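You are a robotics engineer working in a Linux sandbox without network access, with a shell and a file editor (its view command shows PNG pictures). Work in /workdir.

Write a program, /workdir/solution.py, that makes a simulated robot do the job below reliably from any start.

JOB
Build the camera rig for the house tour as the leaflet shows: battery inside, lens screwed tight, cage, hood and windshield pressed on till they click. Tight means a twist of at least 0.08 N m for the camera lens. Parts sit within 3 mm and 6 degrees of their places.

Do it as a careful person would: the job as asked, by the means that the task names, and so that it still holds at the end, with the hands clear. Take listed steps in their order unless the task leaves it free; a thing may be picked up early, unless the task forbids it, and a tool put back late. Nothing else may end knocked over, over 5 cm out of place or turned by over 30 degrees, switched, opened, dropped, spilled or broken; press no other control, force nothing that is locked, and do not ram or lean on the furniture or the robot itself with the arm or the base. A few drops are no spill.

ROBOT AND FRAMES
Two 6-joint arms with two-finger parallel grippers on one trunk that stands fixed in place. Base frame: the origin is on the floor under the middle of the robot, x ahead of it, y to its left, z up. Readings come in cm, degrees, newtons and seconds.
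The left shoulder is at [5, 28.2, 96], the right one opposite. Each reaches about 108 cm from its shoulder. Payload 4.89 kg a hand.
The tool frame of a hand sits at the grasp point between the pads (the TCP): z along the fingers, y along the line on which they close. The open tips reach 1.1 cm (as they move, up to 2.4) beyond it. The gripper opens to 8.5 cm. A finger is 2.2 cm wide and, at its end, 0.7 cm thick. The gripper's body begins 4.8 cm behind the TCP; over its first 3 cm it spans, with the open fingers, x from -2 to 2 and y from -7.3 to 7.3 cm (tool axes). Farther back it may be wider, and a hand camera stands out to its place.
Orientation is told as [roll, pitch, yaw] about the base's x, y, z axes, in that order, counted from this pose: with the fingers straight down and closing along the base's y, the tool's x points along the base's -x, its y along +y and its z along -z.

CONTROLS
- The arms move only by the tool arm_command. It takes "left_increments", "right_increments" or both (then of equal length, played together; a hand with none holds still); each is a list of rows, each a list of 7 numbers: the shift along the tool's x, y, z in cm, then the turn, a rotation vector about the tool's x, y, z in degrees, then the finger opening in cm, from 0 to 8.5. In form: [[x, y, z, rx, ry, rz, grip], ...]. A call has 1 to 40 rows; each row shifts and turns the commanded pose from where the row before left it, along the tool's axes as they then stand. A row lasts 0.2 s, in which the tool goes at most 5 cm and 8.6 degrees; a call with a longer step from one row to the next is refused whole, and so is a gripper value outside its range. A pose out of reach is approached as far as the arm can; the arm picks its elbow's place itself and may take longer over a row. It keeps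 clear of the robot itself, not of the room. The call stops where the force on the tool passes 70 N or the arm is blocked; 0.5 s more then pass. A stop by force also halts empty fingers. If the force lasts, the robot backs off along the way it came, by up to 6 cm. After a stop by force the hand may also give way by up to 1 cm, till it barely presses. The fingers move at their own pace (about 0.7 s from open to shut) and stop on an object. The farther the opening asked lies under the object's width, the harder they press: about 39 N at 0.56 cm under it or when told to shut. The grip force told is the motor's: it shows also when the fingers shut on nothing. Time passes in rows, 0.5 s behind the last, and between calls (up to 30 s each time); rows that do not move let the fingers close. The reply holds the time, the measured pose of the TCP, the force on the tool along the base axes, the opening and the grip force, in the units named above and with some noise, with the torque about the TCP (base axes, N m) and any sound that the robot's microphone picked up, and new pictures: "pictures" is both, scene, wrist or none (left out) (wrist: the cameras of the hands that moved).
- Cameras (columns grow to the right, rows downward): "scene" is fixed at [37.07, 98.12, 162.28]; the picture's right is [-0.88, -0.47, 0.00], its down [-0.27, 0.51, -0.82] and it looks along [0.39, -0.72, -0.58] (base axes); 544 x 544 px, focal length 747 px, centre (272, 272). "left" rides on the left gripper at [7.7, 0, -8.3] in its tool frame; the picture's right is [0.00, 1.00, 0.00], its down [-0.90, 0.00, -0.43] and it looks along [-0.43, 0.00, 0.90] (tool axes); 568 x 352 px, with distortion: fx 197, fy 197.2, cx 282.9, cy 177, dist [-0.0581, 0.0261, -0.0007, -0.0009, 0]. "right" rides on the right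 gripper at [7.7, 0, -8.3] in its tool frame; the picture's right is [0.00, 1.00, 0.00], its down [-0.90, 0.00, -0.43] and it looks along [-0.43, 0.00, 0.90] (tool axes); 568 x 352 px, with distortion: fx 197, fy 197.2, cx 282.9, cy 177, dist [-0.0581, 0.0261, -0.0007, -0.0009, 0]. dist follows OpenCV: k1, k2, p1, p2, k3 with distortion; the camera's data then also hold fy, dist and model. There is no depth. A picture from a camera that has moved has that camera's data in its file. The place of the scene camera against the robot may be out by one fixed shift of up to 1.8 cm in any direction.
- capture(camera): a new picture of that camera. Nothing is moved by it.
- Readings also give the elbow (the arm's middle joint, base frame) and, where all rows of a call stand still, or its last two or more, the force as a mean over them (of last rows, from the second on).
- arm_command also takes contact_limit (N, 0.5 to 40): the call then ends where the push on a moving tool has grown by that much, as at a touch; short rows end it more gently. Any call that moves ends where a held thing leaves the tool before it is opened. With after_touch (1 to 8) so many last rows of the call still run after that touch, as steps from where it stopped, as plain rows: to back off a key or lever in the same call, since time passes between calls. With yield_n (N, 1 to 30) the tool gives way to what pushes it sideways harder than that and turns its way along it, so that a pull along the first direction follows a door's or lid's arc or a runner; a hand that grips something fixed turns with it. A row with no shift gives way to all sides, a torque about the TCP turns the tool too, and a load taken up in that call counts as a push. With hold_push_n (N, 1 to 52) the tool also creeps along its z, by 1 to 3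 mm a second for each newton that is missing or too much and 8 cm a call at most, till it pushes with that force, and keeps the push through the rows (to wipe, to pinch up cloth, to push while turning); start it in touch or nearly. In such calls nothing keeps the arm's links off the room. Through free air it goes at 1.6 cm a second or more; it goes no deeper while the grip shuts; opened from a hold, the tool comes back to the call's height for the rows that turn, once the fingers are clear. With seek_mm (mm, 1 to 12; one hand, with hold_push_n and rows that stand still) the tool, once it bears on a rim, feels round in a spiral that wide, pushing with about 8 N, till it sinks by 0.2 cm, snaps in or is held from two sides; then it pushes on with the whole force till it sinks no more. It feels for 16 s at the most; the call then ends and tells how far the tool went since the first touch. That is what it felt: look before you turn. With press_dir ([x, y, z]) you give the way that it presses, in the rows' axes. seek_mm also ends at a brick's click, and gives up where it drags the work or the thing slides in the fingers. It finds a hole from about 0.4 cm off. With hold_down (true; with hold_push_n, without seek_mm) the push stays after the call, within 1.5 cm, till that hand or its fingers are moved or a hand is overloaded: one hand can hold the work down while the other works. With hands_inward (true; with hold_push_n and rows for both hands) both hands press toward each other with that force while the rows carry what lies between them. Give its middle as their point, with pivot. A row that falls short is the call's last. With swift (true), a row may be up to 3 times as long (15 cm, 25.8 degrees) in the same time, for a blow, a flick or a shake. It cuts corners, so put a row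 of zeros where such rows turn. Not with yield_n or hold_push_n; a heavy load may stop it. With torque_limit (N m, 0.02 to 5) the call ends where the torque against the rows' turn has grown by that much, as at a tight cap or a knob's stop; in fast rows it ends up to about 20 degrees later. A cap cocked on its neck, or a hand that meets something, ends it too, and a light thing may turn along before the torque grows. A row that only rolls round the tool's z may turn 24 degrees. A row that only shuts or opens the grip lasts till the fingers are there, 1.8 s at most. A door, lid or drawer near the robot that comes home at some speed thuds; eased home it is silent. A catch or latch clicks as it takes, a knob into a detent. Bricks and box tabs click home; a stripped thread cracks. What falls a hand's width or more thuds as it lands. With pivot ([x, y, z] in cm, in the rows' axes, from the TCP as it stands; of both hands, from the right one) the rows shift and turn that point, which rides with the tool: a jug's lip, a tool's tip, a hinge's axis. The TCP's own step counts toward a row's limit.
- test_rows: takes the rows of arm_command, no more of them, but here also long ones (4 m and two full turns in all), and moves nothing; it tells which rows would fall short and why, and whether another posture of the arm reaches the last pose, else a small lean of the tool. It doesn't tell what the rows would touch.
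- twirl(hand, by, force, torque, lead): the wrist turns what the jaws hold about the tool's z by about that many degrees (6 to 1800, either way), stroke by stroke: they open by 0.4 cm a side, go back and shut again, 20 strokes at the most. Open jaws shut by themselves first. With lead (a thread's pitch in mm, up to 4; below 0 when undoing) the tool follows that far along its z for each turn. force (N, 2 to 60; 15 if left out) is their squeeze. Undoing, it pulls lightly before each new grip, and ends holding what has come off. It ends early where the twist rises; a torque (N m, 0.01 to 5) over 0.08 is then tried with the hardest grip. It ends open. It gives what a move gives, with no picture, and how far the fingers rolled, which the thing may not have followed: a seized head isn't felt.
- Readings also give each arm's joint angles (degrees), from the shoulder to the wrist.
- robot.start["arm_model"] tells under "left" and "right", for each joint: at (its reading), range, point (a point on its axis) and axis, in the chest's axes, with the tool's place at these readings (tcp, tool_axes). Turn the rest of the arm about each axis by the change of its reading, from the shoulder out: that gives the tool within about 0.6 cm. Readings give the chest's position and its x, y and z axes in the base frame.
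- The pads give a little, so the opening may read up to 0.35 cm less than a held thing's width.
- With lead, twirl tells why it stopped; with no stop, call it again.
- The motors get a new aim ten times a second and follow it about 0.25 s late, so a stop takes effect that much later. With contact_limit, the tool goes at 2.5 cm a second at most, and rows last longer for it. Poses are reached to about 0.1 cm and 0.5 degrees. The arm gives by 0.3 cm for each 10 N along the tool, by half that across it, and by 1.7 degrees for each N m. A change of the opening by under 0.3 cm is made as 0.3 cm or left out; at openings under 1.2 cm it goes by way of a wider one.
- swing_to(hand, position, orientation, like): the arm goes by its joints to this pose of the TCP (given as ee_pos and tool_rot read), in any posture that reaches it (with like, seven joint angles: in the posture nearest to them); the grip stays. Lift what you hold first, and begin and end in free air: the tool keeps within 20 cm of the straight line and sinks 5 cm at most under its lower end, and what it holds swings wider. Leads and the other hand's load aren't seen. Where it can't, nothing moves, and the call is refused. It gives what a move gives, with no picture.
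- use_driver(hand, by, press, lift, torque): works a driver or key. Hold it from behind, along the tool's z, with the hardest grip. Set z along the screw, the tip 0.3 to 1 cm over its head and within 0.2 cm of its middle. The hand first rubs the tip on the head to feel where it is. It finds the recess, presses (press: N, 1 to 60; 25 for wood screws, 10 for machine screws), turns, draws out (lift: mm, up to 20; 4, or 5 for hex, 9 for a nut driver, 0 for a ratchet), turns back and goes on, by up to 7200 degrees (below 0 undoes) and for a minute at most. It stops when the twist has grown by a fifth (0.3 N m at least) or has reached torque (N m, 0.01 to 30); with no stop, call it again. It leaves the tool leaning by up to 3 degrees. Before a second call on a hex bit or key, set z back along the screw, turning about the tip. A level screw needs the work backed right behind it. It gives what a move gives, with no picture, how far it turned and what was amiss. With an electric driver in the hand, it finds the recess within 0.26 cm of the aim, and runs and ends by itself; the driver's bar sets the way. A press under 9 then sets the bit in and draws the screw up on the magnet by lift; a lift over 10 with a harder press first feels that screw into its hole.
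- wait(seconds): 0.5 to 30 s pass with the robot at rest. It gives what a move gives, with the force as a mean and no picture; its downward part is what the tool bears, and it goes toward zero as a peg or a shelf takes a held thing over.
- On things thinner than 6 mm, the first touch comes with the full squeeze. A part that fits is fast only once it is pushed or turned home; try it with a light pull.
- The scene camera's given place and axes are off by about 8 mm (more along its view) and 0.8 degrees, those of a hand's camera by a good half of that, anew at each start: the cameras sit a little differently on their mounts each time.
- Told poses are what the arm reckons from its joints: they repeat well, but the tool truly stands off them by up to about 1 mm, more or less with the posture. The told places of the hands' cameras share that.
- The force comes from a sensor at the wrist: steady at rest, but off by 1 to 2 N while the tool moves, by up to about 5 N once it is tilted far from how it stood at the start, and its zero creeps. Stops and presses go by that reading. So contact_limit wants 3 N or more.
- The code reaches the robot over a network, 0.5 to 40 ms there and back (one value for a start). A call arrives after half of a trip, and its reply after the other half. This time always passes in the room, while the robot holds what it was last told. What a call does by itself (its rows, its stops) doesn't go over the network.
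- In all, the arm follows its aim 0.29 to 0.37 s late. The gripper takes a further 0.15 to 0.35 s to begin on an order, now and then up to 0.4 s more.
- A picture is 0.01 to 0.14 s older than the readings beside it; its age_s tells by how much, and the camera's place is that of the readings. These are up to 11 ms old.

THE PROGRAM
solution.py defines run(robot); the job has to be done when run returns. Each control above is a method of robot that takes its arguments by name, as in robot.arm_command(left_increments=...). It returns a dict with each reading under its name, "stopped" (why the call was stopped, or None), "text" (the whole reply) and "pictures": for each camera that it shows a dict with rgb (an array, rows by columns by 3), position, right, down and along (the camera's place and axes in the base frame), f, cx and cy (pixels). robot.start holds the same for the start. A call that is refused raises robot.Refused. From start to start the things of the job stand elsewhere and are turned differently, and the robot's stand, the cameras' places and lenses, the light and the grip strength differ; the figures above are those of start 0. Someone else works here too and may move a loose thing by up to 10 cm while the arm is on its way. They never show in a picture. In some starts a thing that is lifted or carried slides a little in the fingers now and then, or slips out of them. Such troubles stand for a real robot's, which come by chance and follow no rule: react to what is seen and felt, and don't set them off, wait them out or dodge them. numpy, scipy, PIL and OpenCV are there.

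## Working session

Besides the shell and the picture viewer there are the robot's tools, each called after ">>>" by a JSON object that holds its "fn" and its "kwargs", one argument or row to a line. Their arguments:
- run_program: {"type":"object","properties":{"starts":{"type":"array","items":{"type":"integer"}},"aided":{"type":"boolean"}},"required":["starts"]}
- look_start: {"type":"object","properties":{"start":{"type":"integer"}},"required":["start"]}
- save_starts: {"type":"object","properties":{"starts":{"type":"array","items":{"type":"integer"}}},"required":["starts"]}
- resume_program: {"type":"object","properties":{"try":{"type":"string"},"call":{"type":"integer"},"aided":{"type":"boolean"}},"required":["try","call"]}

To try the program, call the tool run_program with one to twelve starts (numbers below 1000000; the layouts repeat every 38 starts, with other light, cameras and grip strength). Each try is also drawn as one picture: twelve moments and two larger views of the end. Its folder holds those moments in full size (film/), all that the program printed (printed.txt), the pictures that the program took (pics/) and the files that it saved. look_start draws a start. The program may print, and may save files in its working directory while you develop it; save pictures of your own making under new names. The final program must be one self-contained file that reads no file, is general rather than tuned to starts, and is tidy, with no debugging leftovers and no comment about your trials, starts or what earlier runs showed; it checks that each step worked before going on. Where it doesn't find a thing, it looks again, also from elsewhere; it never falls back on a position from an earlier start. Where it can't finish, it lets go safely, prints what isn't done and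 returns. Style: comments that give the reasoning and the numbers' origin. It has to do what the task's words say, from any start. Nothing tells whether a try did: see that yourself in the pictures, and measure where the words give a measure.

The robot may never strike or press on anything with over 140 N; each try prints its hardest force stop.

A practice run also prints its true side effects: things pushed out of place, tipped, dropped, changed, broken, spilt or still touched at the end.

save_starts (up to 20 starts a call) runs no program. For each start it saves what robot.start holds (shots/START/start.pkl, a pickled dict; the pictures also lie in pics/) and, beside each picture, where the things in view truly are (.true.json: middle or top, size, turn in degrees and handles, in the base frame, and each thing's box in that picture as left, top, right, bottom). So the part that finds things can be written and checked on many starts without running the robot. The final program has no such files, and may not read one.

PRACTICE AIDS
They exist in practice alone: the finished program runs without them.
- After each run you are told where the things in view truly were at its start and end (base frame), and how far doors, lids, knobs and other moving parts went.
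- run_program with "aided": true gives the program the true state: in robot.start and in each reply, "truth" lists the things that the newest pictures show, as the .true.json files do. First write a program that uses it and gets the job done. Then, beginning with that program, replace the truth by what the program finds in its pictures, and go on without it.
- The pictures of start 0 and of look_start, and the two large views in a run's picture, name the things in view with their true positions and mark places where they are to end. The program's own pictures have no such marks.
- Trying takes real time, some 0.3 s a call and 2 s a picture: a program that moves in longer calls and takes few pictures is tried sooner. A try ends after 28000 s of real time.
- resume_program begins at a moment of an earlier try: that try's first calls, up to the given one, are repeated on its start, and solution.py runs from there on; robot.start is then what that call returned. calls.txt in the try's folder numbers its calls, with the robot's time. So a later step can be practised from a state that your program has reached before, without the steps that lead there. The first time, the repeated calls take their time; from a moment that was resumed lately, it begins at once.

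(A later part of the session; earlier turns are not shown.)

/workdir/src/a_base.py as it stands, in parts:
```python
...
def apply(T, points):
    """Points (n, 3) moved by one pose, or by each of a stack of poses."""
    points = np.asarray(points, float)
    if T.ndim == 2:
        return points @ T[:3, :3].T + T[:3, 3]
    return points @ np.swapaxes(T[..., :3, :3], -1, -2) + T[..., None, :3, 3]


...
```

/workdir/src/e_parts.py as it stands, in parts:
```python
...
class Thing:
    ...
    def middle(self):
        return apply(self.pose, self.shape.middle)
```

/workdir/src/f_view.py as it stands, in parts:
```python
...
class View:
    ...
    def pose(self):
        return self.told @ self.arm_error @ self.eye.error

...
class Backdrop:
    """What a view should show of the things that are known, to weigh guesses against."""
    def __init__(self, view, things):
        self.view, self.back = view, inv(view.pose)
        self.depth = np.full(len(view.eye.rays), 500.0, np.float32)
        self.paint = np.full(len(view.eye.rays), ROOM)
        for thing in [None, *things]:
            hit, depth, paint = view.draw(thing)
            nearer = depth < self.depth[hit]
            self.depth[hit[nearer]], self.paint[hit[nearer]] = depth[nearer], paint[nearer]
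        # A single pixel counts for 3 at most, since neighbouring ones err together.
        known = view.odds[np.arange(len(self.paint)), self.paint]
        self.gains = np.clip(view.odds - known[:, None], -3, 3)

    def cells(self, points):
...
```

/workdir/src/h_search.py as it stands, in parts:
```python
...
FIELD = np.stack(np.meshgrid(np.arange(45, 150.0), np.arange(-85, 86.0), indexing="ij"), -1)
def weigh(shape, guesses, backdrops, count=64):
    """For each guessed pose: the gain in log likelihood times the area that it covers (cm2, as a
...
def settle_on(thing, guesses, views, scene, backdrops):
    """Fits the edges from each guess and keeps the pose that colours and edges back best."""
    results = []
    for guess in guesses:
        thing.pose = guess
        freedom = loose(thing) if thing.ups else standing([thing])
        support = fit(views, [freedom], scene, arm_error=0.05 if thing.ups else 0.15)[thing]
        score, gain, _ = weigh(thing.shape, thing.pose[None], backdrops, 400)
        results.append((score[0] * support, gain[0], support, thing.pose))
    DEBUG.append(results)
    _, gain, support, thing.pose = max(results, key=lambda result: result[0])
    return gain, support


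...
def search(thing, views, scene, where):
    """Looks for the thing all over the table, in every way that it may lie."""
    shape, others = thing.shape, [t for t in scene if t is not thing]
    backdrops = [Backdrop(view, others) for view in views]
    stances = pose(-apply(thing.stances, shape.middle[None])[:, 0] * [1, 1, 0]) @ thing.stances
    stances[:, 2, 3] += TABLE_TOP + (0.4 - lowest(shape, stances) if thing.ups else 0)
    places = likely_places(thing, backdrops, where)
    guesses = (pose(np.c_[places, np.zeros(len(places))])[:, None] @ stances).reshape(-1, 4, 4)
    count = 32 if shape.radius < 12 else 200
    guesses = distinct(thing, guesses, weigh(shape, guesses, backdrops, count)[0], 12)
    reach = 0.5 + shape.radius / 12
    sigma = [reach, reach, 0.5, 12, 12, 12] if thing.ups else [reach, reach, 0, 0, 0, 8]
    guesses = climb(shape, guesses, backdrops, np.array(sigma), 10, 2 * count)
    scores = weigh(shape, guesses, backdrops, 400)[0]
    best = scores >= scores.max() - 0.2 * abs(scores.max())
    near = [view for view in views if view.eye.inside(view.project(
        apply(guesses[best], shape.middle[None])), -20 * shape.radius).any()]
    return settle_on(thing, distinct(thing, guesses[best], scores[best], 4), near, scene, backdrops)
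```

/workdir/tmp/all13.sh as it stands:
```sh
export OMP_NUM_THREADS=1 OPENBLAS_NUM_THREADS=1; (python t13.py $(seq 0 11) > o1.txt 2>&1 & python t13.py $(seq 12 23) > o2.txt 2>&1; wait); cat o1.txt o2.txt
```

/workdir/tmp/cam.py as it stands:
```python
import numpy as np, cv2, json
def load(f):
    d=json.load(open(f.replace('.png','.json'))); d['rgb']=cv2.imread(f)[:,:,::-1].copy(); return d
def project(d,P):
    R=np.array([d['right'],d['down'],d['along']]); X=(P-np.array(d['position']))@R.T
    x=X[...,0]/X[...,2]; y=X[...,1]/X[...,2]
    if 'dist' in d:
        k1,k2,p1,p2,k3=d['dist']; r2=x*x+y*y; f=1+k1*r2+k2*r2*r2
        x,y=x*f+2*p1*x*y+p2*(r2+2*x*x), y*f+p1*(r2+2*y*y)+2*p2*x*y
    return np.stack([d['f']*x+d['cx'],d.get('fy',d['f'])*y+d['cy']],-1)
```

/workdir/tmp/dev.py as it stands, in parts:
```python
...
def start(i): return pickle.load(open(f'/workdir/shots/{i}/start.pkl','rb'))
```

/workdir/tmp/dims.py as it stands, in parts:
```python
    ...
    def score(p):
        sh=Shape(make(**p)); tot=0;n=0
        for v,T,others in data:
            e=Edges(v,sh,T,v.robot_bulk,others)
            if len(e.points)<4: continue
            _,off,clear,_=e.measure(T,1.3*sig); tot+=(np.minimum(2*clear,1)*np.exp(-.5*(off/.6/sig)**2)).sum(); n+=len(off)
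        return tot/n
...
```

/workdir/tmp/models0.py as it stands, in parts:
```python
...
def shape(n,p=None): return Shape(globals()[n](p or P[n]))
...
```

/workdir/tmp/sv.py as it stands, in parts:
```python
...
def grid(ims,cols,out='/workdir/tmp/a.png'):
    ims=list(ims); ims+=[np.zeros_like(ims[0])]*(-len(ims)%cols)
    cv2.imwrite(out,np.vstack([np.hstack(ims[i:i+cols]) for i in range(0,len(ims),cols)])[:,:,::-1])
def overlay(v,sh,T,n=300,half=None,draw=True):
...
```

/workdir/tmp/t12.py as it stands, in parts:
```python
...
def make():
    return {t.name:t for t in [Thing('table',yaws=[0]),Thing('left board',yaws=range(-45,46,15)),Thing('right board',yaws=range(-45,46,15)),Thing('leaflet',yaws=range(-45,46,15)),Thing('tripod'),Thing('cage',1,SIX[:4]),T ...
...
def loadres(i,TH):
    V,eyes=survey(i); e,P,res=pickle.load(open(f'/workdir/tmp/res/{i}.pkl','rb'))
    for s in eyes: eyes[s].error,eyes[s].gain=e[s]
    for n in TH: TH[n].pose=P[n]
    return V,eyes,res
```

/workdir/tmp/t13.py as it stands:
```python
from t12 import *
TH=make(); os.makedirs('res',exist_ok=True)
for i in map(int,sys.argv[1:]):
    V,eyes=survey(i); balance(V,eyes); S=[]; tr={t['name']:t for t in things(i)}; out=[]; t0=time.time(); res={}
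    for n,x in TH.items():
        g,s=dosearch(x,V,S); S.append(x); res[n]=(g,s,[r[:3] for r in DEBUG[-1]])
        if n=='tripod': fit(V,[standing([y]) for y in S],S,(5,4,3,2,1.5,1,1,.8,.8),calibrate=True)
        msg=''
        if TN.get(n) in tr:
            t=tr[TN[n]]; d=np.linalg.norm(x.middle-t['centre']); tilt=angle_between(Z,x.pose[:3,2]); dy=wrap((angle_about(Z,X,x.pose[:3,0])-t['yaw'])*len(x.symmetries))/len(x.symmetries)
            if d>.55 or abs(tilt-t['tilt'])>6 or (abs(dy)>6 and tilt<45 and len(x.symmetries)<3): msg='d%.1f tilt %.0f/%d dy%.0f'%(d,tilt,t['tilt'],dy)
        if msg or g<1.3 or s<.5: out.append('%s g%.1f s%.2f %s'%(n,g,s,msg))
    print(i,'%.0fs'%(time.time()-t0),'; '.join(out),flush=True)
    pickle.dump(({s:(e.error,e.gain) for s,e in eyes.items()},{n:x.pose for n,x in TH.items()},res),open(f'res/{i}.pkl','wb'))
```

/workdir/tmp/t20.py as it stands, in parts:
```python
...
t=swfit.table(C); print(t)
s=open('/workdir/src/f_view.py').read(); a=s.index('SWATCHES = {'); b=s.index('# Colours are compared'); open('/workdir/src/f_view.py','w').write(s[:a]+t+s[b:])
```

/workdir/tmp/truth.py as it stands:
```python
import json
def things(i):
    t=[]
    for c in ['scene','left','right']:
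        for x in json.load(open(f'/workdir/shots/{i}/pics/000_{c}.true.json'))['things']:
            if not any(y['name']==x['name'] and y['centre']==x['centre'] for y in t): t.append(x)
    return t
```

```bash
cd /workdir; cat tmp/sv.py tmp/hand0.py tmp/survey_prog.py; cat solution.py
```

```text
from dev import *
import cam as camio, os
from truth import things
TN={'tripod':'tripod grip','battery':'battery pack','cage':'camera cage','camera':'video camera','lens':'camera lens','hood':'lens hood','light':'video light','filter':'light filter','microphone':'microphone','windshield':'foam windshield'}
def raw(i):
    run=[r for r in (f'/workdir/runs/{k}_start{i}' for k in ('010','027','028','029')) if os.path.exists(r+'/log.json')][0]
    log=json.load(open(run+'/log.json')); fs=sorted(glob.glob(run+'/pics/*.png'))[3:]
    return [(l[0],camio.load(f),np.array(l[1]),l[2],np.array(l[3])) for f,l in zip(fs,log)]
def pads_of(T,w): return [T@turn(Z,a)@shift(0,w/2,fingertip(w)) for a in (0,180)]
def survey(i):
    st=start(i); eyes={s:Eye(st['pictures'][s]) for s in ('left','right')}
    return [View(d,eyes[s],(finger_bulk(w)+palm_bulk(w)).at(T),pads_of(T,w)) for s,d,T,w,q in raw(i)],eyes
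def grid(ims,cols,out='/workdir/tmp/a.png'):
    ims=list(ims); ims+=[np.zeros_like(ims[0])]*(-len(ims)%cols)
    cv2.imwrite(out,np.vstack([np.hstack(ims[i:i+cols]) for i in range(0,len(ims),cols)])[:,:,::-1])
def overlay(v,sh,T,n=300,half=None,draw=True):
    C=inv(v.pose)@T; c=apply(C,sh.middle); half=half or sh.radius*1.1
    F=frame(c,c,X); u,w=np.meshgrid(np.linspace(-half,half,n),np.linspace(-half,half,n))
    m=v.eye.pixels(apply(F,np.stack([u,w,0*u],-1))).astype(np.float32)
    im=(255*(cv2.remap(v.rgb,m[...,0],m[...,1],cv2.INTER_CUBIC)/255.)**.7).astype(np.uint8)
    if draw:
        pts=sh.outline(inv(C)[:3,3])[0]; q=apply(inv(F)@C,pts); D_=np.linalg.norm(c); q=q[:,:2]*(D_/(D_+q[:,2:]))
        for a in (q+half)/(2*half)*(n-1): cv2.circle(im,(int(a[0]*16),int(a[1]*16)),12,(0,255,0),-1,cv2.LINE_AA,4)
    return im
class Th:
    def __init__(s,name,T): s.name=name; s.shape=SH[name]; s.pose=T
SH={n:Shape(s) for n,s in SOLIDS.items()}
def true_things(i):
    out={}
    for t in things(i):
        n={v:k for k,v in TN.items()}.get(t['name'])
        if t['name']=='parts board': n='left board' if t['centre'][1]>0 else 'right board'; out[n]=Th(n,pose((*t['centre'][:2],74))@turn(Z,t['yaw']+90)); continue
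        if n and t['tilt']<4:
            T=pose(t['centre'])@turn(Z,t['yaw'])@pose(-SH[n].middle)
            if n=='tripod': T[2,3]=74
            out[n]=Th(n,T)
    return out
def calibrated(i):
    V,eyes=survey(i); e,P,ae=pickle.load(open('/workdir/tmp/cal.pkl','rb'))[i]
    for s in eyes: eyes[s].error=e[s]
    for v,a in zip(V,ae): v.arm_error=a
    return V,eyes,{n:Th(n,T) for n,T in P.items()}
def ortho(v,F,xs,ys):
    u,w=np.meshgrid(xs,ys); P=apply(F,np.stack([u,w,0*u],-1)); m=v.project(P).astype(np.float32)
    im=cv2.remap(v.rgb,m[...,0],m[...,1],cv2.INTER_CUBIC).astype(np.float32)
    e=v.pose[:3,3]; r=unit(P.reshape(-1,3)-e); ok=v.eye.inside(m,2)&np.isinf(v.robot_bulk.grown(.3).cast(e,r)).reshape(u.shape)&(apply(inv(v.pose),P)[...,2]>3)
    im[~ok]=np.nan; return im
from dev import *
def tool_pose(p,a): return pose(p,Rotation.from_euler('xyz',a,degrees=True).as_matrix()@FINGERS_DOWN)
class H:
    def __init__(s,robot,side,st=None):
        s.robot=robot; s.side=side; s.kin=Kinematics(st or robot.start,side); s.take(robot.start); s.grip=min(8.5,s.width)
    def take(s,r):
        h=s.side; s.r=r
        s.T=tool_pose(r[h+'_ee_pos'],r[h+'_tool_rot']); s.q=np.array(r[h+'_joint angles'])[JOINTS]
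        s.width=r[h+'_width']; s.F=np.array(r[h+'_contact_force']); s.M=np.array(r[h+'_ft_torque'])
        return r
    def cmd(s,rows,**kw):
        for i in range(0,len(rows),40):
            r=s.take(s.robot.arm_command(**{s.side+'_increments':rows[i:i+40]},**kw))
            if r['stopped']: break
        s.grip=rows[-1][6]
        return r
    def path(s,Ts,grip=None,**kw):
        rows=[]; A=s.T
        for B in Ts:
            D=inv(A)@B; rows.append([*D[:3,3].tolist(),*turn_vector(D).tolist(),s.grip if grip is None else grip]); A=B
        return s.cmd(rows,**kw)
    def line(s,T,v=3.,w=8.,**kw):
        d,a=gap(s.T,T); n=max(1,int(np.ceil(d/v)),int(np.ceil(a/w)))
        return s.path([blend(s.T,T,(i+1)/n) for i in range(n)],**kw)
    def ok(s,T): return not np.isnan(s.kin.inverse(T)).any()
    def goto(s,T,**kw):
        q=s.kin.inverse(T)[0]
        if np.isnan(q).any(): print('unreachable',s.side); return None
        Ts=s.kin.forward(np.linspace(s.q,q,30)); g=np.array([gap(a,b) for a,b in zip(Ts,Ts[1:])]).max(0)*29
        n=int(max(g[0]/4.5,g[1]/8))+1
        Ts=list(s.kin.forward(np.linspace(s.q,q,n+1)))[1:]; Ts[-1]=T
        return s.path(Ts,**kw)
    def still(s,n=1,grip=None,**kw):
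        return s.cmd([[0,0,0,0,0,0,s.grip if grip is None else grip]]*n,**kw)
    def shot(s): return s.robot.capture(camera=s.side)
import sys; sys.path.insert(0,'/workdir/tmp')
from hand0 import *
def aim(cam,target,rolls=np.arange(0,360,15)):
    F=frame(cam,np.array(target,float)-cam,Y)
    return np.array([F@turn(Z,r)@turn(X,-12)@inv(CAMERA_MOUNT) for r in rolls])
SURVEY=[((58,44,102),(80,38),Y),((58,12,102),(80,20),Y),((70,20,104),(79,0),X),((80,6,102),(83,24),X),((76,28,102),(92,28),Y),((88,32,104),(83,30),X),((80,58,102),(82,38),X)]
def run(robot):
    A={h:H(robot,h) for h in ('left','right')}
    park={h:tool_pose([55,sg*50,104],[0,0,0]) for h,sg in (('left',1),('right',-1))}
    A['right'].goto(park['right'])
    log=[]
    for h,sg in (('left',1),('right',-1)):
        a=A[h]
        for c,t,wide in SURVEY:
            Ts=aim(np.array(c)*[1,sg,1.],(t[0],t[1]*sg,75)); q=a.kin.inverse(Ts)
            cost=np.abs(q-a.q).max(1)/300-np.abs(Ts[:,:3,1]@wide)+(q[:,2]<12)
            if np.isnan(cost).all(): print('no',c); continue
            T=Ts[np.nanargmin(cost)]
            a.goto(T); a.still(1,pictures='wrist'); log.append((h,a.T.tolist(),a.width,a.q.tolist()))
        a.goto(park[h])
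    json.dump(log,open('log.json','w'))
import sys; sys.path.insert(0,'/workdir/tmp')
exec(open('/workdir/tmp/survey_prog.py').read())
```

```bash
cd /workdir; cat tmp/exp.py | head -150; cat tmp/truth.py tmp/dimfit.py; ls runs | tail -60 | tr '\n' ' '
```

```text
from hand0 import *
import models0 as M
def tru(robot,n,r=None):
    r=r or robot.capture(camera='scene')
    t=[x for x in r['truth'] if x['name']==M.TN[n]] if isinstance(r['truth'],list) else [x for x in r['truth']['things'] if x['name']==M.TN[n]]
    return t[0] if t else None
def tpose(n,t):
    return pose(t['centre'])@turn(Z,t['yaw'])@pose(-M.shape(n).middle)
def say(tag,a,ref=None,full=False):
    T=a.T if ref is None else inv(ref)@a.T
    txt=a.r['text']
    print(tag,T[:3,3].round(2),'F',a.F,'M',a.M,'w',a.width,'|',a.r['stopped'],'|',[l for l in txt.split('\n') if 'ound' in l or 'click' in l or 'mic' in l or 'felt' in l] if not full else txt)
def pick_sym(a,Ts):
    Ts=np.array(Ts); q=a.kin.inverse(Ts); c=np.abs(q[:,5])
    return Ts[np.nanargmin(c)]
def down(z): return pose((0,0,z),FINGERS_DOWN)
RZ=lambda d: turn(Z,d)
UP=lambda d: shift(z=d)
def extra(a):
    return [l[:160] for l in a.r['text'].split('\n') if not l.startswith(('left_','right_','chest','t:','left joints','right joints'))]
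def say(tag,a,ref=None):
    T=a.T if ref is None else inv(ref)@a.T
    print(tag,T[:3,3].round(2),turn_vector(T).round(1),'F',a.F,'M',a.M,'w',a.width,extra(a))
def settle(a,T,n=2):
    for _ in range(n): a.line(T); a.still(1)
def tr(robot,*ns):
    r=robot.capture(camera='scene')
    for n in ns:
        t=tru(robot,n,r); print('   ',n,t and (t['centre'],t['yaw'],t['tilt']))
def best(a,gs,Ts):
    c=[np.abs(a.kin.inverse(np.array([T@x for T in Ts]))[:,5]).max() for x in gs]; return gs[np.nanargmin(c)]
def one(b): return Bulk(b.poses.reshape(-1,4,4),b.halves,b.radii)
def body(a,T=None,w=None):
    w=a.width if w is None else w; T=a.T if T is None else T; T=np.reshape(T,(-1,4,4)); q=a.kin.inverse(T); bad=np.isnan(q).any(1)
    return arm_bulk(a.kin,np.nan_to_num(q))+(palm_bulk(w)+finger_bulk(w)).at(T),bad
def clear(a,Ts,obs,w=None):
    b,bad=body(a,np.array(Ts),w); return np.where(bad,-9,b.clearance(obs))
def obstacles(robot,skip=()):
    o=crate((60,140),200,(70,74))
    for t in robot.capture(camera='scene')['truth']:
        if t['name'] in [M.TN[s] for s in skip] or t['name']=='parts board' or t['name']=='leaflet': continue
        sz=t['size']
        if t['name']=='tripod grip': o=o+(crate(3.6,3,(0,10))+crate(16,(-5,9),(0,2))).at(pose(t['centre'])@RZ(t['yaw'])@shift(0,-2,-5)); continue
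        if t['name']=='video camera' and t['tilt']>45: sz=[5.6,3.7,5.6]
        o=o+crate(*sz).at(pose(t['centre'])@RZ(t['yaw']))
    return o
PARK={h:tool_pose([55,sg*50,104],[0,0,0]) for h,sg in (('left',1),('right',-1))}
def leg(a,A,B,n):
    qa,qb=a.kin.inverse(np.array([A,B]))
    if np.isnan(qa).any() or np.isnan(qb).any(): return None
    s=np.linspace(0,1,n+1)[1:,None]; Ts=a.kin.forward(qa+s*(qb-qa)); Ts[:,:3,3]=A[:3,3]+s*(B[:3,3]-A[:3,3]); Ts[-1]=B
    return Ts
def legs(a,P,step,ang):
    out=[]
    for A,B in zip(P,P[1:]):
        Ts=leg(a,A,B,20)
        if Ts is None: return None
        g=np.array([gap(x,y) for x,y in zip([A,*Ts],Ts)]).max(0)*20
        out+=list(leg(a,A,B,int(max(g[0]/step,g[1]/ang))+1))+[B]
    return np.array(out)
def travel(a,G,obs,held=None,grip=None,margin=1.5):
    def cl(Ts):
        b,bad=body(a,Ts,max(a.width,grip or 0))
        if held is not None: b=b+held.at(np.reshape(Ts,(-1,4,4)))
        return np.where(bad,-9,b.clearance(obs))
    need=min(margin,cl(np.array([a.T,G])).min()-.2); assert need>0,('ends',cl(np.array([a.T,G])))
    rng=np.random.default_rng(0)
    for k in range(200):
        h=[0,5,10,18][k] if k<4 else rng.uniform(0,20)
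        P=[a.T,G] if h==0 else [a.T,UP(h)@a.T,UP(h)@G,G]
        if k>=4: P=[a.T,pose(rng.normal(0,7,3)+[0,0,6])@a.T,pose(rng.normal(0,7,3)+[0,0,6])@G,G]
        Ts=legs(a,P,1.,3.)
        if Ts is not None and cl(Ts).min()>=need:
            r=a.path(legs(a,P,3.5,7.),grip=grip); assert not r['stopped'],r['stopped']; return
    raise Exception('no route')
def straight(a,G,obs,**kw):
    c=clear(a,[blend(a.T,G,s) for s in np.linspace(0,1,12)],obs).min(); assert c>0,c
    return a.line(G,**kw)
def plot(series,out='/workdir/tmp/a.png',w=1400,h=300):
    ims=[]; cols=[(0,0,255),(0,160,0),(255,0,0),(0,160,160),(160,0,160),(160,160,0)]
    for S in series:
        S=np.array(S,float).reshape(len(S),-1); im=np.full((h,w,3),255,np.uint8); lo,hi=S.min(),S.max()+1e-9
        for k in range(S.shape[1]):
            p=np.c_[np.linspace(60,w-10,len(S)),h-10-(S[:,k]-lo)/(hi-lo)*(h-20)].astype(np.int32); cv2.polylines(im,[p],False,cols[k%6],1,cv2.LINE_AA)
            for a in p: cv2.circle(im,tuple(a.tolist()),2,cols[k%6],-1)
        cv2.putText(im,'%.2f'%hi,(0,15),0,.5,(0,0,0));cv2.putText(im,'%.2f'%lo,(0,h-8),0,.5,(0,0,0)); ims.append(im)
    cv2.imwrite(out,np.vstack(ims))
def peck(robot,a,G,rim,limit=9,tag=''):
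    pat=[(0,0)]+[(r*np.cos(t),r*np.sin(t)) for r,n in ((.17,6),(.34,12)) for t in np.arange(n)*2*np.pi/n]
    for dx,dy in pat:
        P=shift(dx,dy,rim+.4)@G; a.line(UP(P[2,3]-a.T[2,3])@a.T,v=.5); a.line(P); a.line(P)
        a.line(UP(-rim-.4-.5)@a.T,v=.15,contact_limit=limit); e=a.T[:3,3]-G[:3,3]; print(tag,e.round(2),a.F,[x[:30] for x in extra(a)])
        if e[2]<rim-.4: return
import json
def things(i):
    t=[]
    for c in ['scene','left','right']:
        for x in json.load(open(f'/workdir/shots/{i}/pics/000_{c}.true.json'))['things']:
            if not any(y['name']==x['name'] and y['centre']==x['centre'] for y in t): t.append(x)
    return t
from models0 import *
import cam as camio
from truth import things
def samp(img,px):
    px=px.astype(np.float32); return cv2.remap(img,px[...,0],px[...,1],cv2.INTER_CUBIC,borderMode=cv2.BORDER_REPLICATE)
GAM=1.0
def prep(v): 
    if not hasattr(v,'lin'): v.lin=((v.rgb/255.)**GAM).astype(np.float32)
def measure(v,px,nrm,sig,R=None):
    R=R or 3*sig+1.5; s=np.arange(-R,R+.01,.5); tg=nrm[:,::-1]*[1,-1]
    prof=np.mean([samp(v.lin,px[:,None]+s[None,:,None]*nrm[:,None]+k*tg[:,None]) for k in (-1,0,1)],0)
    prof=np.maximum(prof,1e-4)
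    g=np.linalg.norm(ndimage.gaussian_filter1d(prof,1.2,axis=1,order=1),axis=2)*2
    lev=ndimage.gaussian_filter1d(prof.mean(2),4,axis=1)
    rel=g/(lev+0.1)
    pk=(g[:,1:-1]>g[:,:-2])&(g[:,1:-1]>=g[:,2:])
    sc=pk*np.minimum(rel[:,1:-1],0.12)*np.exp(-.5*(s[1:-1]/sig)**2)
    k=sc.argmax(1)+1; e=np.arange(len(k))
    a,b,c=g[e,k-1],g[e,k],g[e,k+1]
    off=s[k]+0.5*np.clip(0.5*(a-c)/np.minimum(a-2*b+c,-1e-9),-1,1)
    w=np.clip((rel[e,k]-0.015)/0.08,0,1)*(sc.max(1)>0)
    return off,w
def dT(x): return pose(x[:3],turn(x[3:]) [:3,:3])
def allpts(sh,eye): return np.vstack([sh.points,sh.contours(eye)[0]])
def finger_mask(px,width=8.5): return (px[:,1]>283)|((px[:,1]>212)&((px[:,0]<218)|(px[:,0]>348)))
class Inst:
    def __init__(s,name,T,obs,prior=None):  # obs: (view, carrier pose, occluder fn)
        s.name=name; s.T=T; s.obs=obs; s.T0=T.copy(); s.prior=np.array([1,1,1,10,10,10.]) if prior is None else np.array(prior)
def solve(insts,eyes,free,sigs=(3,2,1.5,1,1,.8,.8),verbose=True):
    names=sorted({i.name for i in insts})
    keys=[(n,k) for n in names for k in P[n] if k in free.get(n,()) or free.get(n)=='all']
    P0={k:P[k[0]][k[1]] for k in keys}
    N=6*len(insts)+6*len(eyes)+len(keys)
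    for sig in sigs:
        SH={n:shape(n) for n in names}; SD={}
        for n,k in keys:
            p=D(P[n]); p[k]+=1e-4; SD[n,k]=shape(n,p)
        Hs=np.zeros((N,N)); b=np.zeros(N); rep=[]
        for ii,it in enumerate(insts):
            sh=SH[it.name]; rr=[];ww=[]
            for v,A,occ in it.obs:
                prep(v); C=inv(v.pose)@A@it.T; eye=inv(C)[:3,3]
                idx,pts,ac,pa=sh.outline(eye)
                if not len(idx): continue
                pc=apply(C,pts); px=v.pixels(pc); ok=v.inside(px,5)&~occ(v,pc,px)
                if ok.sum()<5: continue
                idx,pts,ac,pc,px=idx[ok],pts[ok],ac[ok],pc[ok],px[ok]
                nrm=unit(v.pixels(pc+0.01*ac@C[:3,:3].T)-px)
                off,w=measure(v,px,nrm,sig)
                G=np.stack([((v.pixels(pc+1e-3*e)-px)*nrm).sum(1)/1e-3 for e in np.eye(3)],1); Go=G@C[:3,:3]
                Jm=np.zeros((len(px),N)); Jm[:,6*ii:6*ii+6]=np.c_[Go,np.radians(np.cross(pts,Go))]
                if v.eye in eyes:
                    o=6*len(insts)+6*eyes.index(v.eye); Jm[:,o:o+6]=-np.c_[G,np.radians(np.cross(pc,G))]
                for kk,(n,k) in enumerate(keys):
                    if n==it.name:
                        q=allpts(SD[n,k],eye)
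                        if len(q)==len(sh.points)+2*len(sh.sides):
                            d=np.nan_to_num((q[idx]-pts)/1e-4)
                            if np.abs(d).max()<30: Jm[:,N-len(keys)+kk]=(d*Go).sum(1)
                w2=w/(1+(off/(0.6*sig))**2)
                Hs+=Jm.T@(Jm*w2[:,None]); b+=Jm.T@(w2*off); rr.append(off); ww.append(w)
            pr=1/it.prior**2*1.0; E=inv(it.T0)@it.T
            Hs[range(6*ii,6*ii+6),range(6*ii,6*ii+6)]+=pr; b[6*ii:6*ii+6]-=pr*np.r_[E[:3,3],turn_vector(E)]
            if rr:
                rr=np.concatenate(rr); ww=np.concatenate(ww); rep.append('%s n%d w%.2f med%.2f'%(it.name,len(rr),ww.mean(),np.median(np.abs(rr[ww>.5]))))
        o=6*len(insts)
        for k,e in enumerate(eyes):
            r=range(o+6*k,o+6*k+6); Hs[r,r]+=4; b[r]-=4*np.r_[e.error[:3,3],turn_vector(e.error)]
        for kk,k in enumerate(keys):
            j=N-len(keys)+kk; Hs[j,j]+=50; b[j]-=10*(P[k[0]][k[1]]-P0[k])
        x=np.linalg.solve(Hs,b)
        for ii,it in enumerate(insts): it.T=it.T@dT(x[6*ii:6*ii+6])
        for k,e in enumerate(eyes): e.error=e.error@dT(x[o+6*k:o+6*k+6])
        for kk,(n,k) in enumerate(keys): P[n][k]+=float(x[N-len(keys)+kk])
    if verbose:
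        print(' | '.join(rep)); sd=np.sqrt(np.diag(np.linalg.inv(Hs)))[N-len(keys):]
        for e in eyes: print('eye',e.error[:3,3].round(3),turn_vector(e.error).round(3))
        for n in names:
            if any(k[0]==n for k in keys): print(n,' '.join('%s=%.2f%s'%(k[1],P[n][k[1]],'?' if s>.03 else '') for k,s in zip(keys,sd) if k[0]==n))
def overlay(v,sh,T,n=300,half=None,draw=True):
    C=inv(v.pose)@T; c=apply(C,sh.middle); half=half or sh.radius*1.05
    F=frame(c,c,X); u,w=np.meshgrid(np.linspace(-half,half,n),np.linspace(-half,half,n))
    m=v.pixels(apply(F,np.stack([u,w,0*u],-1))).astype(np.float32)
    im=(255*(cv2.remap(v.rgb,m[...,0],m[...,1],cv2.INTER_CUBIC)/255.)**.65).astype(np.uint8)
    if draw:
        idx,pts,ac,pa=sh.outline(inv(C)[:3,3]); q=apply(inv(F)@C,pts); D_=np.linalg.norm(c); q=q[:,:2]*(D_/(D_+q[:,2:]))
        for a in (q+half)/(2*half)*(n-1): cv2.circle(im,(int(a[0]*16),int(a[1]*16)),14,(0,255,0),-1,cv2.LINE_AA,4)
    return im
def grid(ims,cols,out='/workdir/tmp/a.png'):
    ims=list(ims); ims+=[np.zeros_like(ims[0])]*(-len(ims)%cols)
    cv2.imwrite(out,np.vstack([np.hstack(ims[i:i+cols]) for i in range(0,len(ims),cols)])[:,:,::-1])
def truth_pose(n,t):
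    sh=shape(n); T=pose(t['centre'])@turn(Z,t['yaw'])@pose(-sh.middle); return T
def table_insts(run,st):
    log=json.load(open(run+'/log.json')); fs=sorted(glob.glob(run+'/pics/*.png'))[3:]
    cal=pickle.load(open(run+'/cal.pkl','rb')); eyes={}
    for h in cal:
        eyes[h]=Eye(); x=cal[h].copy(); zt=CAMERA_MOUNT[2,:3]; x[:3]-=zt*(zt@x[:3]); eyes[h].error=dT(x)
    T={t['name']:t for t in things(st)}; out=[]
    for n,tn in TN.items():
        if T[tn]['tilt']>5: continue
        obs=[(View(camio.load(f),eyes['left' if 'left' in f else 'right']),np.eye(4),lambda v,pc,px:finger_mask(px)) for f,l in zip(fs,log) if l[0]==tn]
        if len(obs)>2: out.append(Inst(n,truth_pose(n,T[tn]),obs,[1,1,.002,.02 if n!='filter' else 5,.02,10]))
    return out,list(eyes.values())
def save(): json.dump(P,open('/workdir/tmp/dims.json','w'))
003_start0 004_start18 004_start20 005_start18 006_start18 007_start14 007_start20 008_start36 009_start14 010_start0 010_start1 010_start10 010_start11 010_start2 010_start3 010_start4 010_start5 010_start6 010_start7 010_start8 010_start9 011_start20 012_start20 013_start20 014_start20 015_start20 016_start20 017_start20 018_start20 019_start20 020_start20 021_start20 022_start20 023_start20 024_start20 025_start20 026_start20 027_start12 027_start13 027_start14 027_start15 027_start16 027_start17 027_start18 027_start19 027_start20 027_start21 027_start22 027_start23 
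```

View /workdir/start0/pics/000_scene.png

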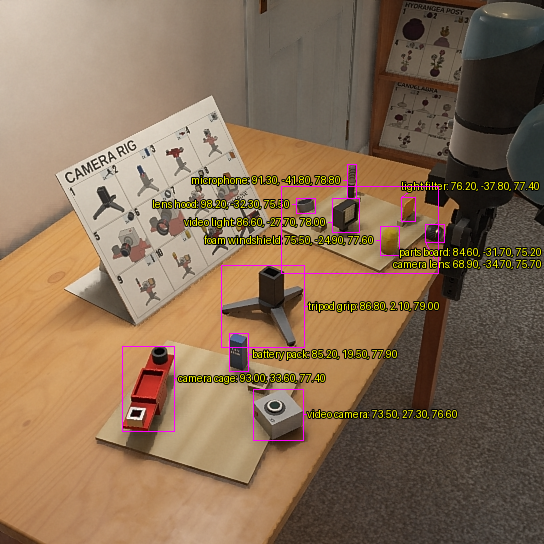

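```bash
cd /workdir; cat tmp/explore1.py | head -120; head -c 1500 runs/026_start20/calls.txt; cat runs/026_start20/printed.txt | head -40; python -c "
import pickle
s=pickle.load(open('shots/0/start.pkl','rb'))
print(s.keys()); print(s['text'][:1500]); print(s['arm_model']['left'])
print({k:(v if k!='rgb' else None) for k,v in s['pictures']['left'].items()})"
```

```text
import pickle
def run(robot):
    K={h:Kin(robot.start,h) for h in ('left','right')}
    p,R=look(np.array([72.,0,112]),(110,0,86),down=(0,0,1))
    r=robot.swing_to(hand='right',position=p.tolist(),orientation=rpy(R).tolist())
    r=robot.capture(camera='right')
    L=[t for t in r['truth'] if t['name']=='leaflet'][0]; print(L)
    import os; print(os.getcwd(), os.listdir('.'))
1 2.5 s arm_command
2 2.5 s capture
3 5.4 s arm_command
4 6.7 s arm_command
5 8.1 s arm_command
6 9.2 s arm_command
7 12.2 s arm_command
8 13.5 s arm_command
9 15.0 s arm_command
10 16.0 s arm_command
11 16.1 s capture
12 19.1 s arm_command
13 20.6 s arm_command
14 22.1 s arm_command
15 23.3 s arm_command
16 24.4 s arm_command
17 24.4 s capture
18 27.5 s arm_command
19 28.8 s arm_command
20 30.2 s arm_command
21 31.7 s arm_command
22 32.8 s arm_command
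23 32.8 s capture
24 34.7 s arm_command
25 36.1 s arm_command
26 37.6 s arm_command
27 38.9 s arm_command
28 40.0 s arm_command
29 43.0 s arm_command
30 44.3 s arm_command
31 45.8 s arm_command
32 47.2 s arm_command
33 50.7 s arm_command
34 51.8 s arm_command
35 53.3 s arm_command
36 54.6 s arm_command
37 55.6 s arm_command
38 56.5 s arm_command
39 56.5 s capture
40 56.5 s capture
41 56.6 s capture
42 57.7 s arm_command
43 61.4 s arm_command
44 63.4 s arm_command
45 65.5 s arm_command
46 67.4 s arm_command
47 70.0 s arm_command
48 71.1 s arm_command
49 71.2 s capture
50 73.3 s arm_command
51 80.1 s arm_command
52 80.1 s capture
53 82.8 s arm_command
54 82.8 s capture
55 85.5 s arm_command
56 86.6 s arm_command
57 87.5 s arm_command
58 87.5 s capture
59 87.5 s capture
60 88.8 s arm_command
61 92.2 s arm_command
62 94.1 s arm_command
63 95.5 s arm_command
64 96.4 s arm_command
65 97.3 s arm_command
66 99.2 s arm_command
67 101.1 s arm_command
68 106.2 s arm_command
69 107.0 s arm_command
70 107.9 s arm_command
71 108.8 s arm_comm    windshield ([77.7, 6.5, 97.8], -92.0, 0)
    microphone ([77.6, 6.4, 90.3], -168.0, 0)
2.37 4.3
2.13 6.9
    windshield ([77.6, 6.5, 97.7], -92.0, 0)
    microphone ([77.6, 6.4, 90.3], -168.0, 0)
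[-0.07 -0.05  4.35] [ 0.7 -0.5  1.3] []
[-0.09 -0.04  4.09] [ 0.9 -0.4  3.9] []
[-0.09 -0.02  4.04] [ 0.8 -0.3  9.2] []
    windshield ([77.6, 6.5, 97.0], -92.0, 0)
    windshield ([77.6, 6.4, 93.4], -85.0, 0)
    cage ([77.6, -0.3, 85.4], -90.0, 0)
    microphone ([77.6, 6.4, 90.3], -168.0, 0)
touch [-0.03 -0.05  0.1 ]
5 [-0.04 -0.05  0.07] [ 0.3 -0.1  4. ] []
8 [-0.06 -0.07 -0.03] [ 0.5 -0.1  7.1] ['heard: snap']
    windshield ([77.6, 6.4, 93.3], -85.0, 0)
    cage ([77.6, -0.3, 85.4], -90.0, 0)
    microphone ([77.6, 6.4, 90.3], -168.0, 0)
dict_keys(['stopped', 'text', 't', 'left_ee_pos', 'left_tool_rot', 'left_contact_force', 'left_ft_torque', 'left_width', 'left_gripper_force', 'left_joint angles', 'left_elbow', 'right_ee_pos', 'right_tool_rot', 'right_contact_force', 'right_ft_torque', 'right_width', 'right_gripper_force', 'right_joint angles', 'right_elbow', 'chest position', 'chest axes', 'pictures', 'arm_model'])
t: 0.0
left_ee_pos: [49.99, 25.27, 110.35]
left_tool_rot: [0.0, -0.1, 0.0]
left_contact_force: [0.0, 0.0, 0.0]
left_ft_torque: [0.0, 0.0, 0.0]
left_width: 8.52
left_gripper_force: 0.0
left_joint angles: [4.2, -5.3, 0.0, 100.8, 95.6, 90.0, 4.3]
left_elbow: [2.0, 41.58, 138.33]
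right_ee_pos: [59.64, -24.18, 106.23]
right_tool_rot: [0.0, 0.0, 0.0]
right_contact_force: [0.0, 0.0, 0.0]
right_ft_torque: [0.0, 0.0, 0.0]
right_width: 8.52
right_gripper_force: 0.1
right_joint angles: [4.7, 8.7, 0.0, 92.4, 101.1, 90.0, 4.7]
right_elbow: [12.4, -40.8, 137.99]
chest position: [0.01, -0.02, 96.0]
chest axes: [[1.0, 0.0, 0.0], [0.0, 1.0, 0.0], [0.0, 0.0, 1.0]]
{'at': [4.25, -5.3, 0.0, 100.85, 95.61, 89.99, 4.27], 'range': [[-170.0, 170.0], [-95.0, 112.0], [0.0, 0.0], [2.0, 164.0], [-66.0, 273.0], [-170.0, 170.0], [-175.0, 175.0]], 'point': [[6.0, 42.0, 0.0], [4.98, 28.24, 0.0], [4.98, 28.24, 0.0], [2.04, 41.59, 42.32], [40.94, 38.7, 38.53], [40.0, 26.04, 38.53], [49.99, 25.29, 28.54]], 'axis': [[0.0, 0.0, -1.0], [0.0741, 0.9973, 0.0], [0.0, 0.0, 0.0], [0.0741, 0.9973, 0.0], [-0.0741, -0.9973, 0.0], [0.9973, -0.0741, 0.0011], [-0.001, 0.0003, 1.0]], 'slides': [False, False, False, False, False, False, False], 'tcp': [50.0, 25.29, 14.33], 'tool_axes': [[-1.0, -0.0003, -0.001], [-0.0003, 1.0, -0.0003], [0.001, -0.0003, -1.0]]}
{'position': array([ 42.34,  25.19, 118.6 ]), 'right': array([-7.e-04,  1.e+00, -3.e-04]), 'down': array([9.021e-01, 7.000e-04, 4.314e-01]), 'along': array([ 4.314e-01, -1.000e-04, -9.021e-01]), 'f': 197.0, 'cx': 282.9, 'cy': 177.0, 'fy': 197.2, 'dist': array([-0.0581,  0.0261, -0.0007, -0.0009,  0.    ]), 'model': 'radial', 'age_s': 0.103, 'rgb': None}
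```

```bash
cd /workdir/tmp; python -c "
from truth import things
for i in range(38):
    T={t['name']:t for t in things(i)}
    s=''
    for n,k in (('tripod grip','T'),('battery pack','Ba'),('camera cage','Cg'),('video camera','Cm'),('camera lens','Le'),('lens hood','Ho'),('video light','Li'),('light filter','Fi'),('microphone','Mi'),('foam windshield','Wi')):
        t=T.get(n)
        s+=' %s'%k+('%d,%d'%tuple(t['centre'][:2])+('/%d'%t['yaw'] if k in ('T',) else '')+('^%d'%t['tilt'] if t['tilt']>3 else '') if t else '?')
    print(i,s)
"
```

```text
0  T86,2/171 Ba85,19 Cg93,33 Cm73,27 Le68,-34^90 Ho98,-32^19 Li86,-27 Fi76,-37 Mi91,-41 Wi75,-24
1  T84,0/-24 Ba75,18 Cg84,21 Cm72,38^8 Le80,-26 Ho89,-40 Li101,-29 Fi77,-39 Mi101,-36^90 Wi90,-19
2  T79,-3/-165 Ba80,12 Cg94,21^14 Cm72,34^14 Le87,-32 Ho86,-23 Li65,-24 Fi74,-41 Mi98,-43^90 Wi94,-26
3  T80,9/-9 Ba94,38 Cg78,42 Cm78,51 Le82,-9 Ho74,-6 Li96,-8 Fi78,-23 Mi89,-14 Wi100,-15
4  T82,4/-37 Ba76,14^90 Cg84,28 Cm70,38^9 Le101,-21^17 Ho75,-21 Li89,-17 Fi82,-37 Mi96,-26 Wi97,-12
5  T78,-5/-6 Ba76,19 Cg92,21 Cm65,11^7 Le95,-29^17 Ho66,-31 Li96,-44 Fi73,-43 Mi75,-34 Wi88,-18^89
6  T74,10/73 Ba69,25 Cg90,37 Cm78,34 Le69,-7^21 Ho66,-30 Li95,-32 Fi73,-28 Mi88,-23 Wi65,-18
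7  T79,2/130 Ba91,28 Cg78,47^90 Cm79,19 Le87,-31 Ho81,-39^26 Li93,-27 Fi75,-34 Mi66,-20 Wi67,-13
8  T83,3/-86 Ba72,26 Cg89,33 Cm69,36 Le65,-23 Ho90,-36 Li73,-30 Fi75,-39 Mi88,-42 Wi94,-20
9  T81,-3/175 Ba80,19 Cg85,39 Cm86,24 Le90,-44^21 Ho87,-21 Li77,-22 Fi71,-39 Mi65,-28 Wi94,-25
10  T73,-2/-168 Ba94,19 Cg86,32 Cm71,28 Le66,-24 Ho79,-26 Li92,-20 Fi73,-38 Mi91,-40 Wi92,-28
11  T73,-2/51 Ba67,25^90 Cg95,16 Cm71,19^9 Le77,-28 Ho71,-43 Li99,-38 Fi80,-43 Mi87,-26 Wi94,-52^90
12  T78,3/79 Ba99,43 Cg86,33 Cm70,32 Le95,-19 Ho83,-17 Li93,-12 Fi77,-29 Mi85,-33 Wi101,-28
13  T83,8/-67 Ba92,20^90 Cg89,44 Cm68,49^7 Le88,-9 Ho69,-32 Li91,-22 Fi73,-31 Mi70,-23 Wi68,-7^89
14  T75,0/152 Ba97,31^90 Cg77,20 Cm70,35 Le66,-16 Ho77,-20 Li96,-27 Fi73,-33 Mi91,-25 Wi84,-30
15  T79,1/-13 Ba95,39 Cg93,28 Cm74,37 Le70,-16 Ho97,-29 Li85,-15 Fi78,-33 Mi101,-23 Wi101,-38
16  T82,3/-95 Ba69,47^90 Cg84,24 Cm69,34 Le65,-12 Ho92,-18 Li81,-23 Fi73,-33 Mi82,-12 Wi63,-24^90
17  T80,5/23 Ba69,38 Cg79,17^90 Cm93,33^11 Le90,-35 Ho70,-21 Li87,-14 Fi72,-31 Mi82,-38 Wi96,-22
18  T67,4/140 Ba92,19 Cg95,34 Cm67,26^8 Le66,-37^18 Ho88,-31 Li70,-4^90 Fi71,-32 Mi94,-28 Wi95,-18
19  T70,1/-180 Ba74,30 Cg84,22 Cm65,19^14 Le70,-34 Ho92,-13^20 Li66,-28 Fi74,-32 Mi86,-14 Wi66,-8^89
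20  T73,-1/4 Ba66,22 Cg92,40 Cm88,22 Le77,-13 Ho65,-17^16 Li90,-21 Fi70,-31 Mi74,-18 Wi95,-18
21  T79,8/-21 Ba66,29 Cg89,39 Cm71,37 Le92,-17 Ho65,-9 Li66,-29 Fi75,-26 Mi93,-26 Wi94,-33
22  T81,0/-109 Ba74,30 Cg66,20 Cm73,36 Le66,-25^22 Ho86,-17 Li67,-37 Fi71,-34 Mi94,-11^90 Wi80,-10^89
23  T87,-2/-85 Ba100,25 Cg71,17^19 Cm93,27 Le79,-19 Ho84,-43^18 Li89,-18 Fi79,-37 Mi94,-27 Wi70,-39
24  T86,0/-117 Ba96,25 Cg77,33 Cm70,18^8 Le85,-17^26 Ho70,-19 Li85,-24 Fi78,-38 Mi100,-18 Wi72,-46^89
25  T77,4/-173 Ba93,36 Cg82,25 Cm75,39 Le65,-28 Ho81,-12^17 Li67,-37 Fi73,-33 Mi73,-12 Wi69,-19
26  T87,5/-35 Ba77,33 Cg91,25 Cm92,49^9 Le79,-18 Ho75,-10^23 Li86,-17 Fi78,-27 Mi104,-17 Wi96,-26
27  T76,4/74 Ba66,32 Cg90,43 Cm96,28^9 Le81,-20 Ho66,-28 Li63,-18^90 Fi75,-35 Mi91,-30 Wi94,-22
28  T74,0/133 Ba73,36 Cg88,24 Cm66,36^8 Le68,-19 Ho65,-42^17 Li98,-20^90 Fi70,-37 Mi88,-37 Wi96,-26^89
29  T80,14/-96 Ba95,31 Cg84,48 Cm69,47 Le67,-28^27 Ho87,-3^19 Li66,-20 Fi73,-26 Mi87,-24 Wi70,-8
30  T79,6/-113 Ba79,32 Cg94,27 Cm83,49^12 Le71,-24 Ho93,-32^19 Li101,-17 Fi76,-28 Mi89,-38^90 Wi81,-8
31  T79,5/-175 Ba82,16^90 Cg87,40 Cm94,27^10 Le65,-14 Ho80,-18 Li96,-26^90 Fi73,-33 Mi80,-42^90 Wi91,-34
32  T77,0/172 Ba81,19 Cg90,37 Cm65,36 Le95,-35 Ho65,-20 Li66,-42 Fi73,-38 Mi78,-47^90 Wi65,-26
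33  T73,0/-103 Ba68,26 Cg89,36 Cm75,44^10 Le82,-15 Ho69,-37^17 Li91,-16 Fi75,-34 Mi65,-20 Wi71,-20
34  T81,9/38 Ba71,43 Cg91,48 Cm72,24 Le70,-12 Ho75,-19 Li86,-33 Fi72,-29 Mi96,-25 Wi96,-20^89
35  T76,8/-21 Ba66,31 Cg83,30 Cm87,45 Le67,-17^18 Ho65,-25 Li83,-9 Fi73,-28 Mi84,-31 Wi98,-24^89
36  T72,-2/104 Ba73,24 Cg88,30 Cm66,18^8 Le75,-22 Ho66,-43 Li82,-21 Fi75,-37 Mi66,-33 Wi65,-24^89
37  T73,7/-45 Ba74,30 Cg91,42^10 Cm65,40 Le67,-37^19 Ho72,-26 Li92,-19 Fi73,-33 Mi97,-38^90 Wi84,-32
```

```bash
cd /workdir; python - <<'E'
import re
p='src/f_view.py'; s=open(p).read()
s=s.replace("""        self.gains = np.clip(view.odds - known[:, None], -3, 3)
""","""        # The leaflet shows the very parts, so what is seen against it is no evidence for them.
        most = np.where(self.paint == PAPER, 0.5, 3).astype(np.float32)
        self.gains = np.clip(view.odds - known[:, None], -3, most[:, None])
""")
open(p,'w').write(s)
p='src/h_search.py'; s=open(p).read()
s=s.replace("""    scores = weigh(shape, guesses, backdrops, 400)[0]
    best = scores >= scores.max() - 0.2 * abs(scores.max())
""","""    scores = weigh(shape, guesses, backdrops, 400)[0]
    cells = (apply(guesses, shape.middle[None])[:, 0, :2] - FIELD[0, 0]).T
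    scores *= ndimage.map_coordinates(1.0 * where, cells, order=1) > 0
    best = scores >= scores.max() - 0.35 * abs(scores.max())
""")
s=s.replace("""        results.append((score[0] * support, gain[0], support, thing.pose))
""","""        usual = 1.15 if thing.pose[2, 2] > 0.8 else 1       # most things are found upright
        results.append((score[0] * support * usual, gain[0], support, thing.pose))
""")
open(p,'w').write(s)
E
cd tmp; time bash all13.sh
```

```text
0 34s 
1 32s microphone g1.8 s0.40 d36.1 tilt 88/90 dy-0
2 32s 
3 36s left board g2.5 s0.33 ; windshield g1.5 s0.78 d0.7 tilt 1/0 dy1; microphone g2.3 s0.39 d25.9 tilt 108/0 dy7
4 36s camera g2.6 s0.77 d1.0 tilt 8/9 dy-10
5 34s 
6 37s microphone g1.8 s0.39 d38.7 tilt 97/0 dy-6
7 36s 
8 35s 
9 38s 
10 35s 
11 33s 
12 34s 
13 30s right board g2.2 s0.21 ; filter g1.1 s0.39 d99.5 tilt 84/3 dy-20; lens g2.1 s0.64 d0.5 tilt 173/0 dy5
14 34s 
15 36s 
16 35s 
17 36s 
18 35s 
19 37s 
20 35s 
21 38s camera g1.1 s0.84 
22 32s 
23 36s 
real	7m14.254s
user	13m36.599s
sys	0m44.274s
```

```bash
cd /workdir/tmp; cat > t21.py <<'E'
from t12 import *
TH=make(); ims=[]
for i,n in ((1,'microphone'),(3,'microphone'),(6,'microphone'),(13,'filter')):
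    V,eyes,res=loadres(i,TH); x=TH[n]; S=list(TH.values())
    b=[Backdrop(v,[t for t in S if t is not x]) for v in V]
    seen=[weigh(x.shape,x.pose[None],[k],200) for k in b]
    print(i,x.middle,res[n],TH['table'].middle,TH['leaflet'].pose[:3,3],[ '%.1f/%.1f'%(s[1][0],s[2][0]) for s in seen])
    for k in np.argsort([-s[2][0] for s in seen])[:3]: ims.append(overlay(V[k],x.shape,x.pose,half=14))
grid(ims,6)
E
python t21.py
```

```text
1 [83.83 -5.23 74.54] (np.float64(1.810797620352589), np.float64(0.40400860166438846), [(np.float64(6.463503124610867), np.float64(1.810797620352589), np.float64(0.40400860166438846)), (np.float64(3.972877413329277), np.float64(1.3969007395379558), np.float64(0.32750473908899014)), (np.float64(3.136656146851038), np.float64(1.566814245732217), np.float64(0.23007375159626045)), (np.float64(5.504078560381608), np.float64(1.4760282841271612), np.float64(0.4103173639496241))]) [105.2   -1.68  72.51] [104.17  -2.92  74.  ] ['2.5/0.5', '1.7/0.4', '2.7/0.2', '0.0/0.0', '2.6/0.2', '0.0/0.0', '1.8/0.4', '1.1/0.9', '2.6/0.7', '1.9/0.8', '1.4/0.1', '1.2/0.8', '0.0/0.0', '1.5/1.0']
3 [105.27   5.7   75.99] (np.float64(2.2561858492207443), np.float64(0.39051803543737307), [(np.float64(8.893328150037982), np.float64(2.2561858492207443), np.float64(0.39051803543737307)), (np.float64(8.738418788419466), np.float64(2.1371319963114956), np.float64(0.42115508697704307)), (np.float64(5.997339216693607), np.float64(2.2400298318841645), np.float64(0.33281619448456934))]) [105.17  12.7   72.5 ] [110.87  21.33  74.  ] ['2.5/1.0', '2.5/0.9', '2.6/1.0', '2.1/0.1', '2.5/1.0', '0.0/0.0', '2.7/0.4', '0.9/1.0', '2.1/1.0', '2.1/1.0', '0.0/0.0', '2.0/1.0', '0.0/0.0', '0.0/0.0']
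6 [77.42 13.11 74.63] (np.float64(1.795679848877195), np.float64(0.3916909545032161), [(np.float64(6.145950322938997), np.float64(1.795679848877195), np.float64(0.3916909545032161)), (np.float64(4.9804009644319), np.float64(1.5694327789072167), np.float64(0.38549562690081823)), (np.float64(5.293254271477642), np.float64(1.421455416022633), np.float64(0.41554106839001065)), (np.float64(4.441100429018084), np.float64(1.372205322608352), np.float64(0.40056122158613056))]) [100.16   7.62  72.51] [98.83  6.4  74.01] ['1.9/0.9', '2.0/0.4', '2.3/0.5', '0.6/0.0', '2.0/0.7', '1.5/0.6', '2.2/0.9', '0.8/0.3', '2.3/0.1', '1.8/0.1', '0.0/0.0', '0.0/0.0', '0.0/0.0', '-1.3/0.2']
13 [82.54 67.88 74.02] (np.float64(1.0726987825192529), np.float64(0.3924308863746565), [(np.float64(4.059535358380295), np.float64(1.0402396961110085), np.float64(0.39431047780106687)), (np.float64(4.86725478501313), np.float64(1.0726987825192529), np.float64(0.3924308863746565)), (np.float64(1.7576738833862413), np.float64(0.9928788489370205), np.float64(0.16796614542654478)), (np.float64(1.0089205178195535), np.float64(1.1418239535930146), np.float64(0.13227857247449498))]) [100.16   7.85  72.5 ] [98.57 -2.51 74.  ] ['1.2/0.9', '0.7/0.8', '0.0/0.0', '0.7/0.8', '1.7/0.9', '0.0/0.0', '0.0/0.0', '0.0/0.0', '0.0/0.0', '0.0/0.0', '0.0/0.0', '0.0/0.0', '0.0/0.0', '0.0/0.0']
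```

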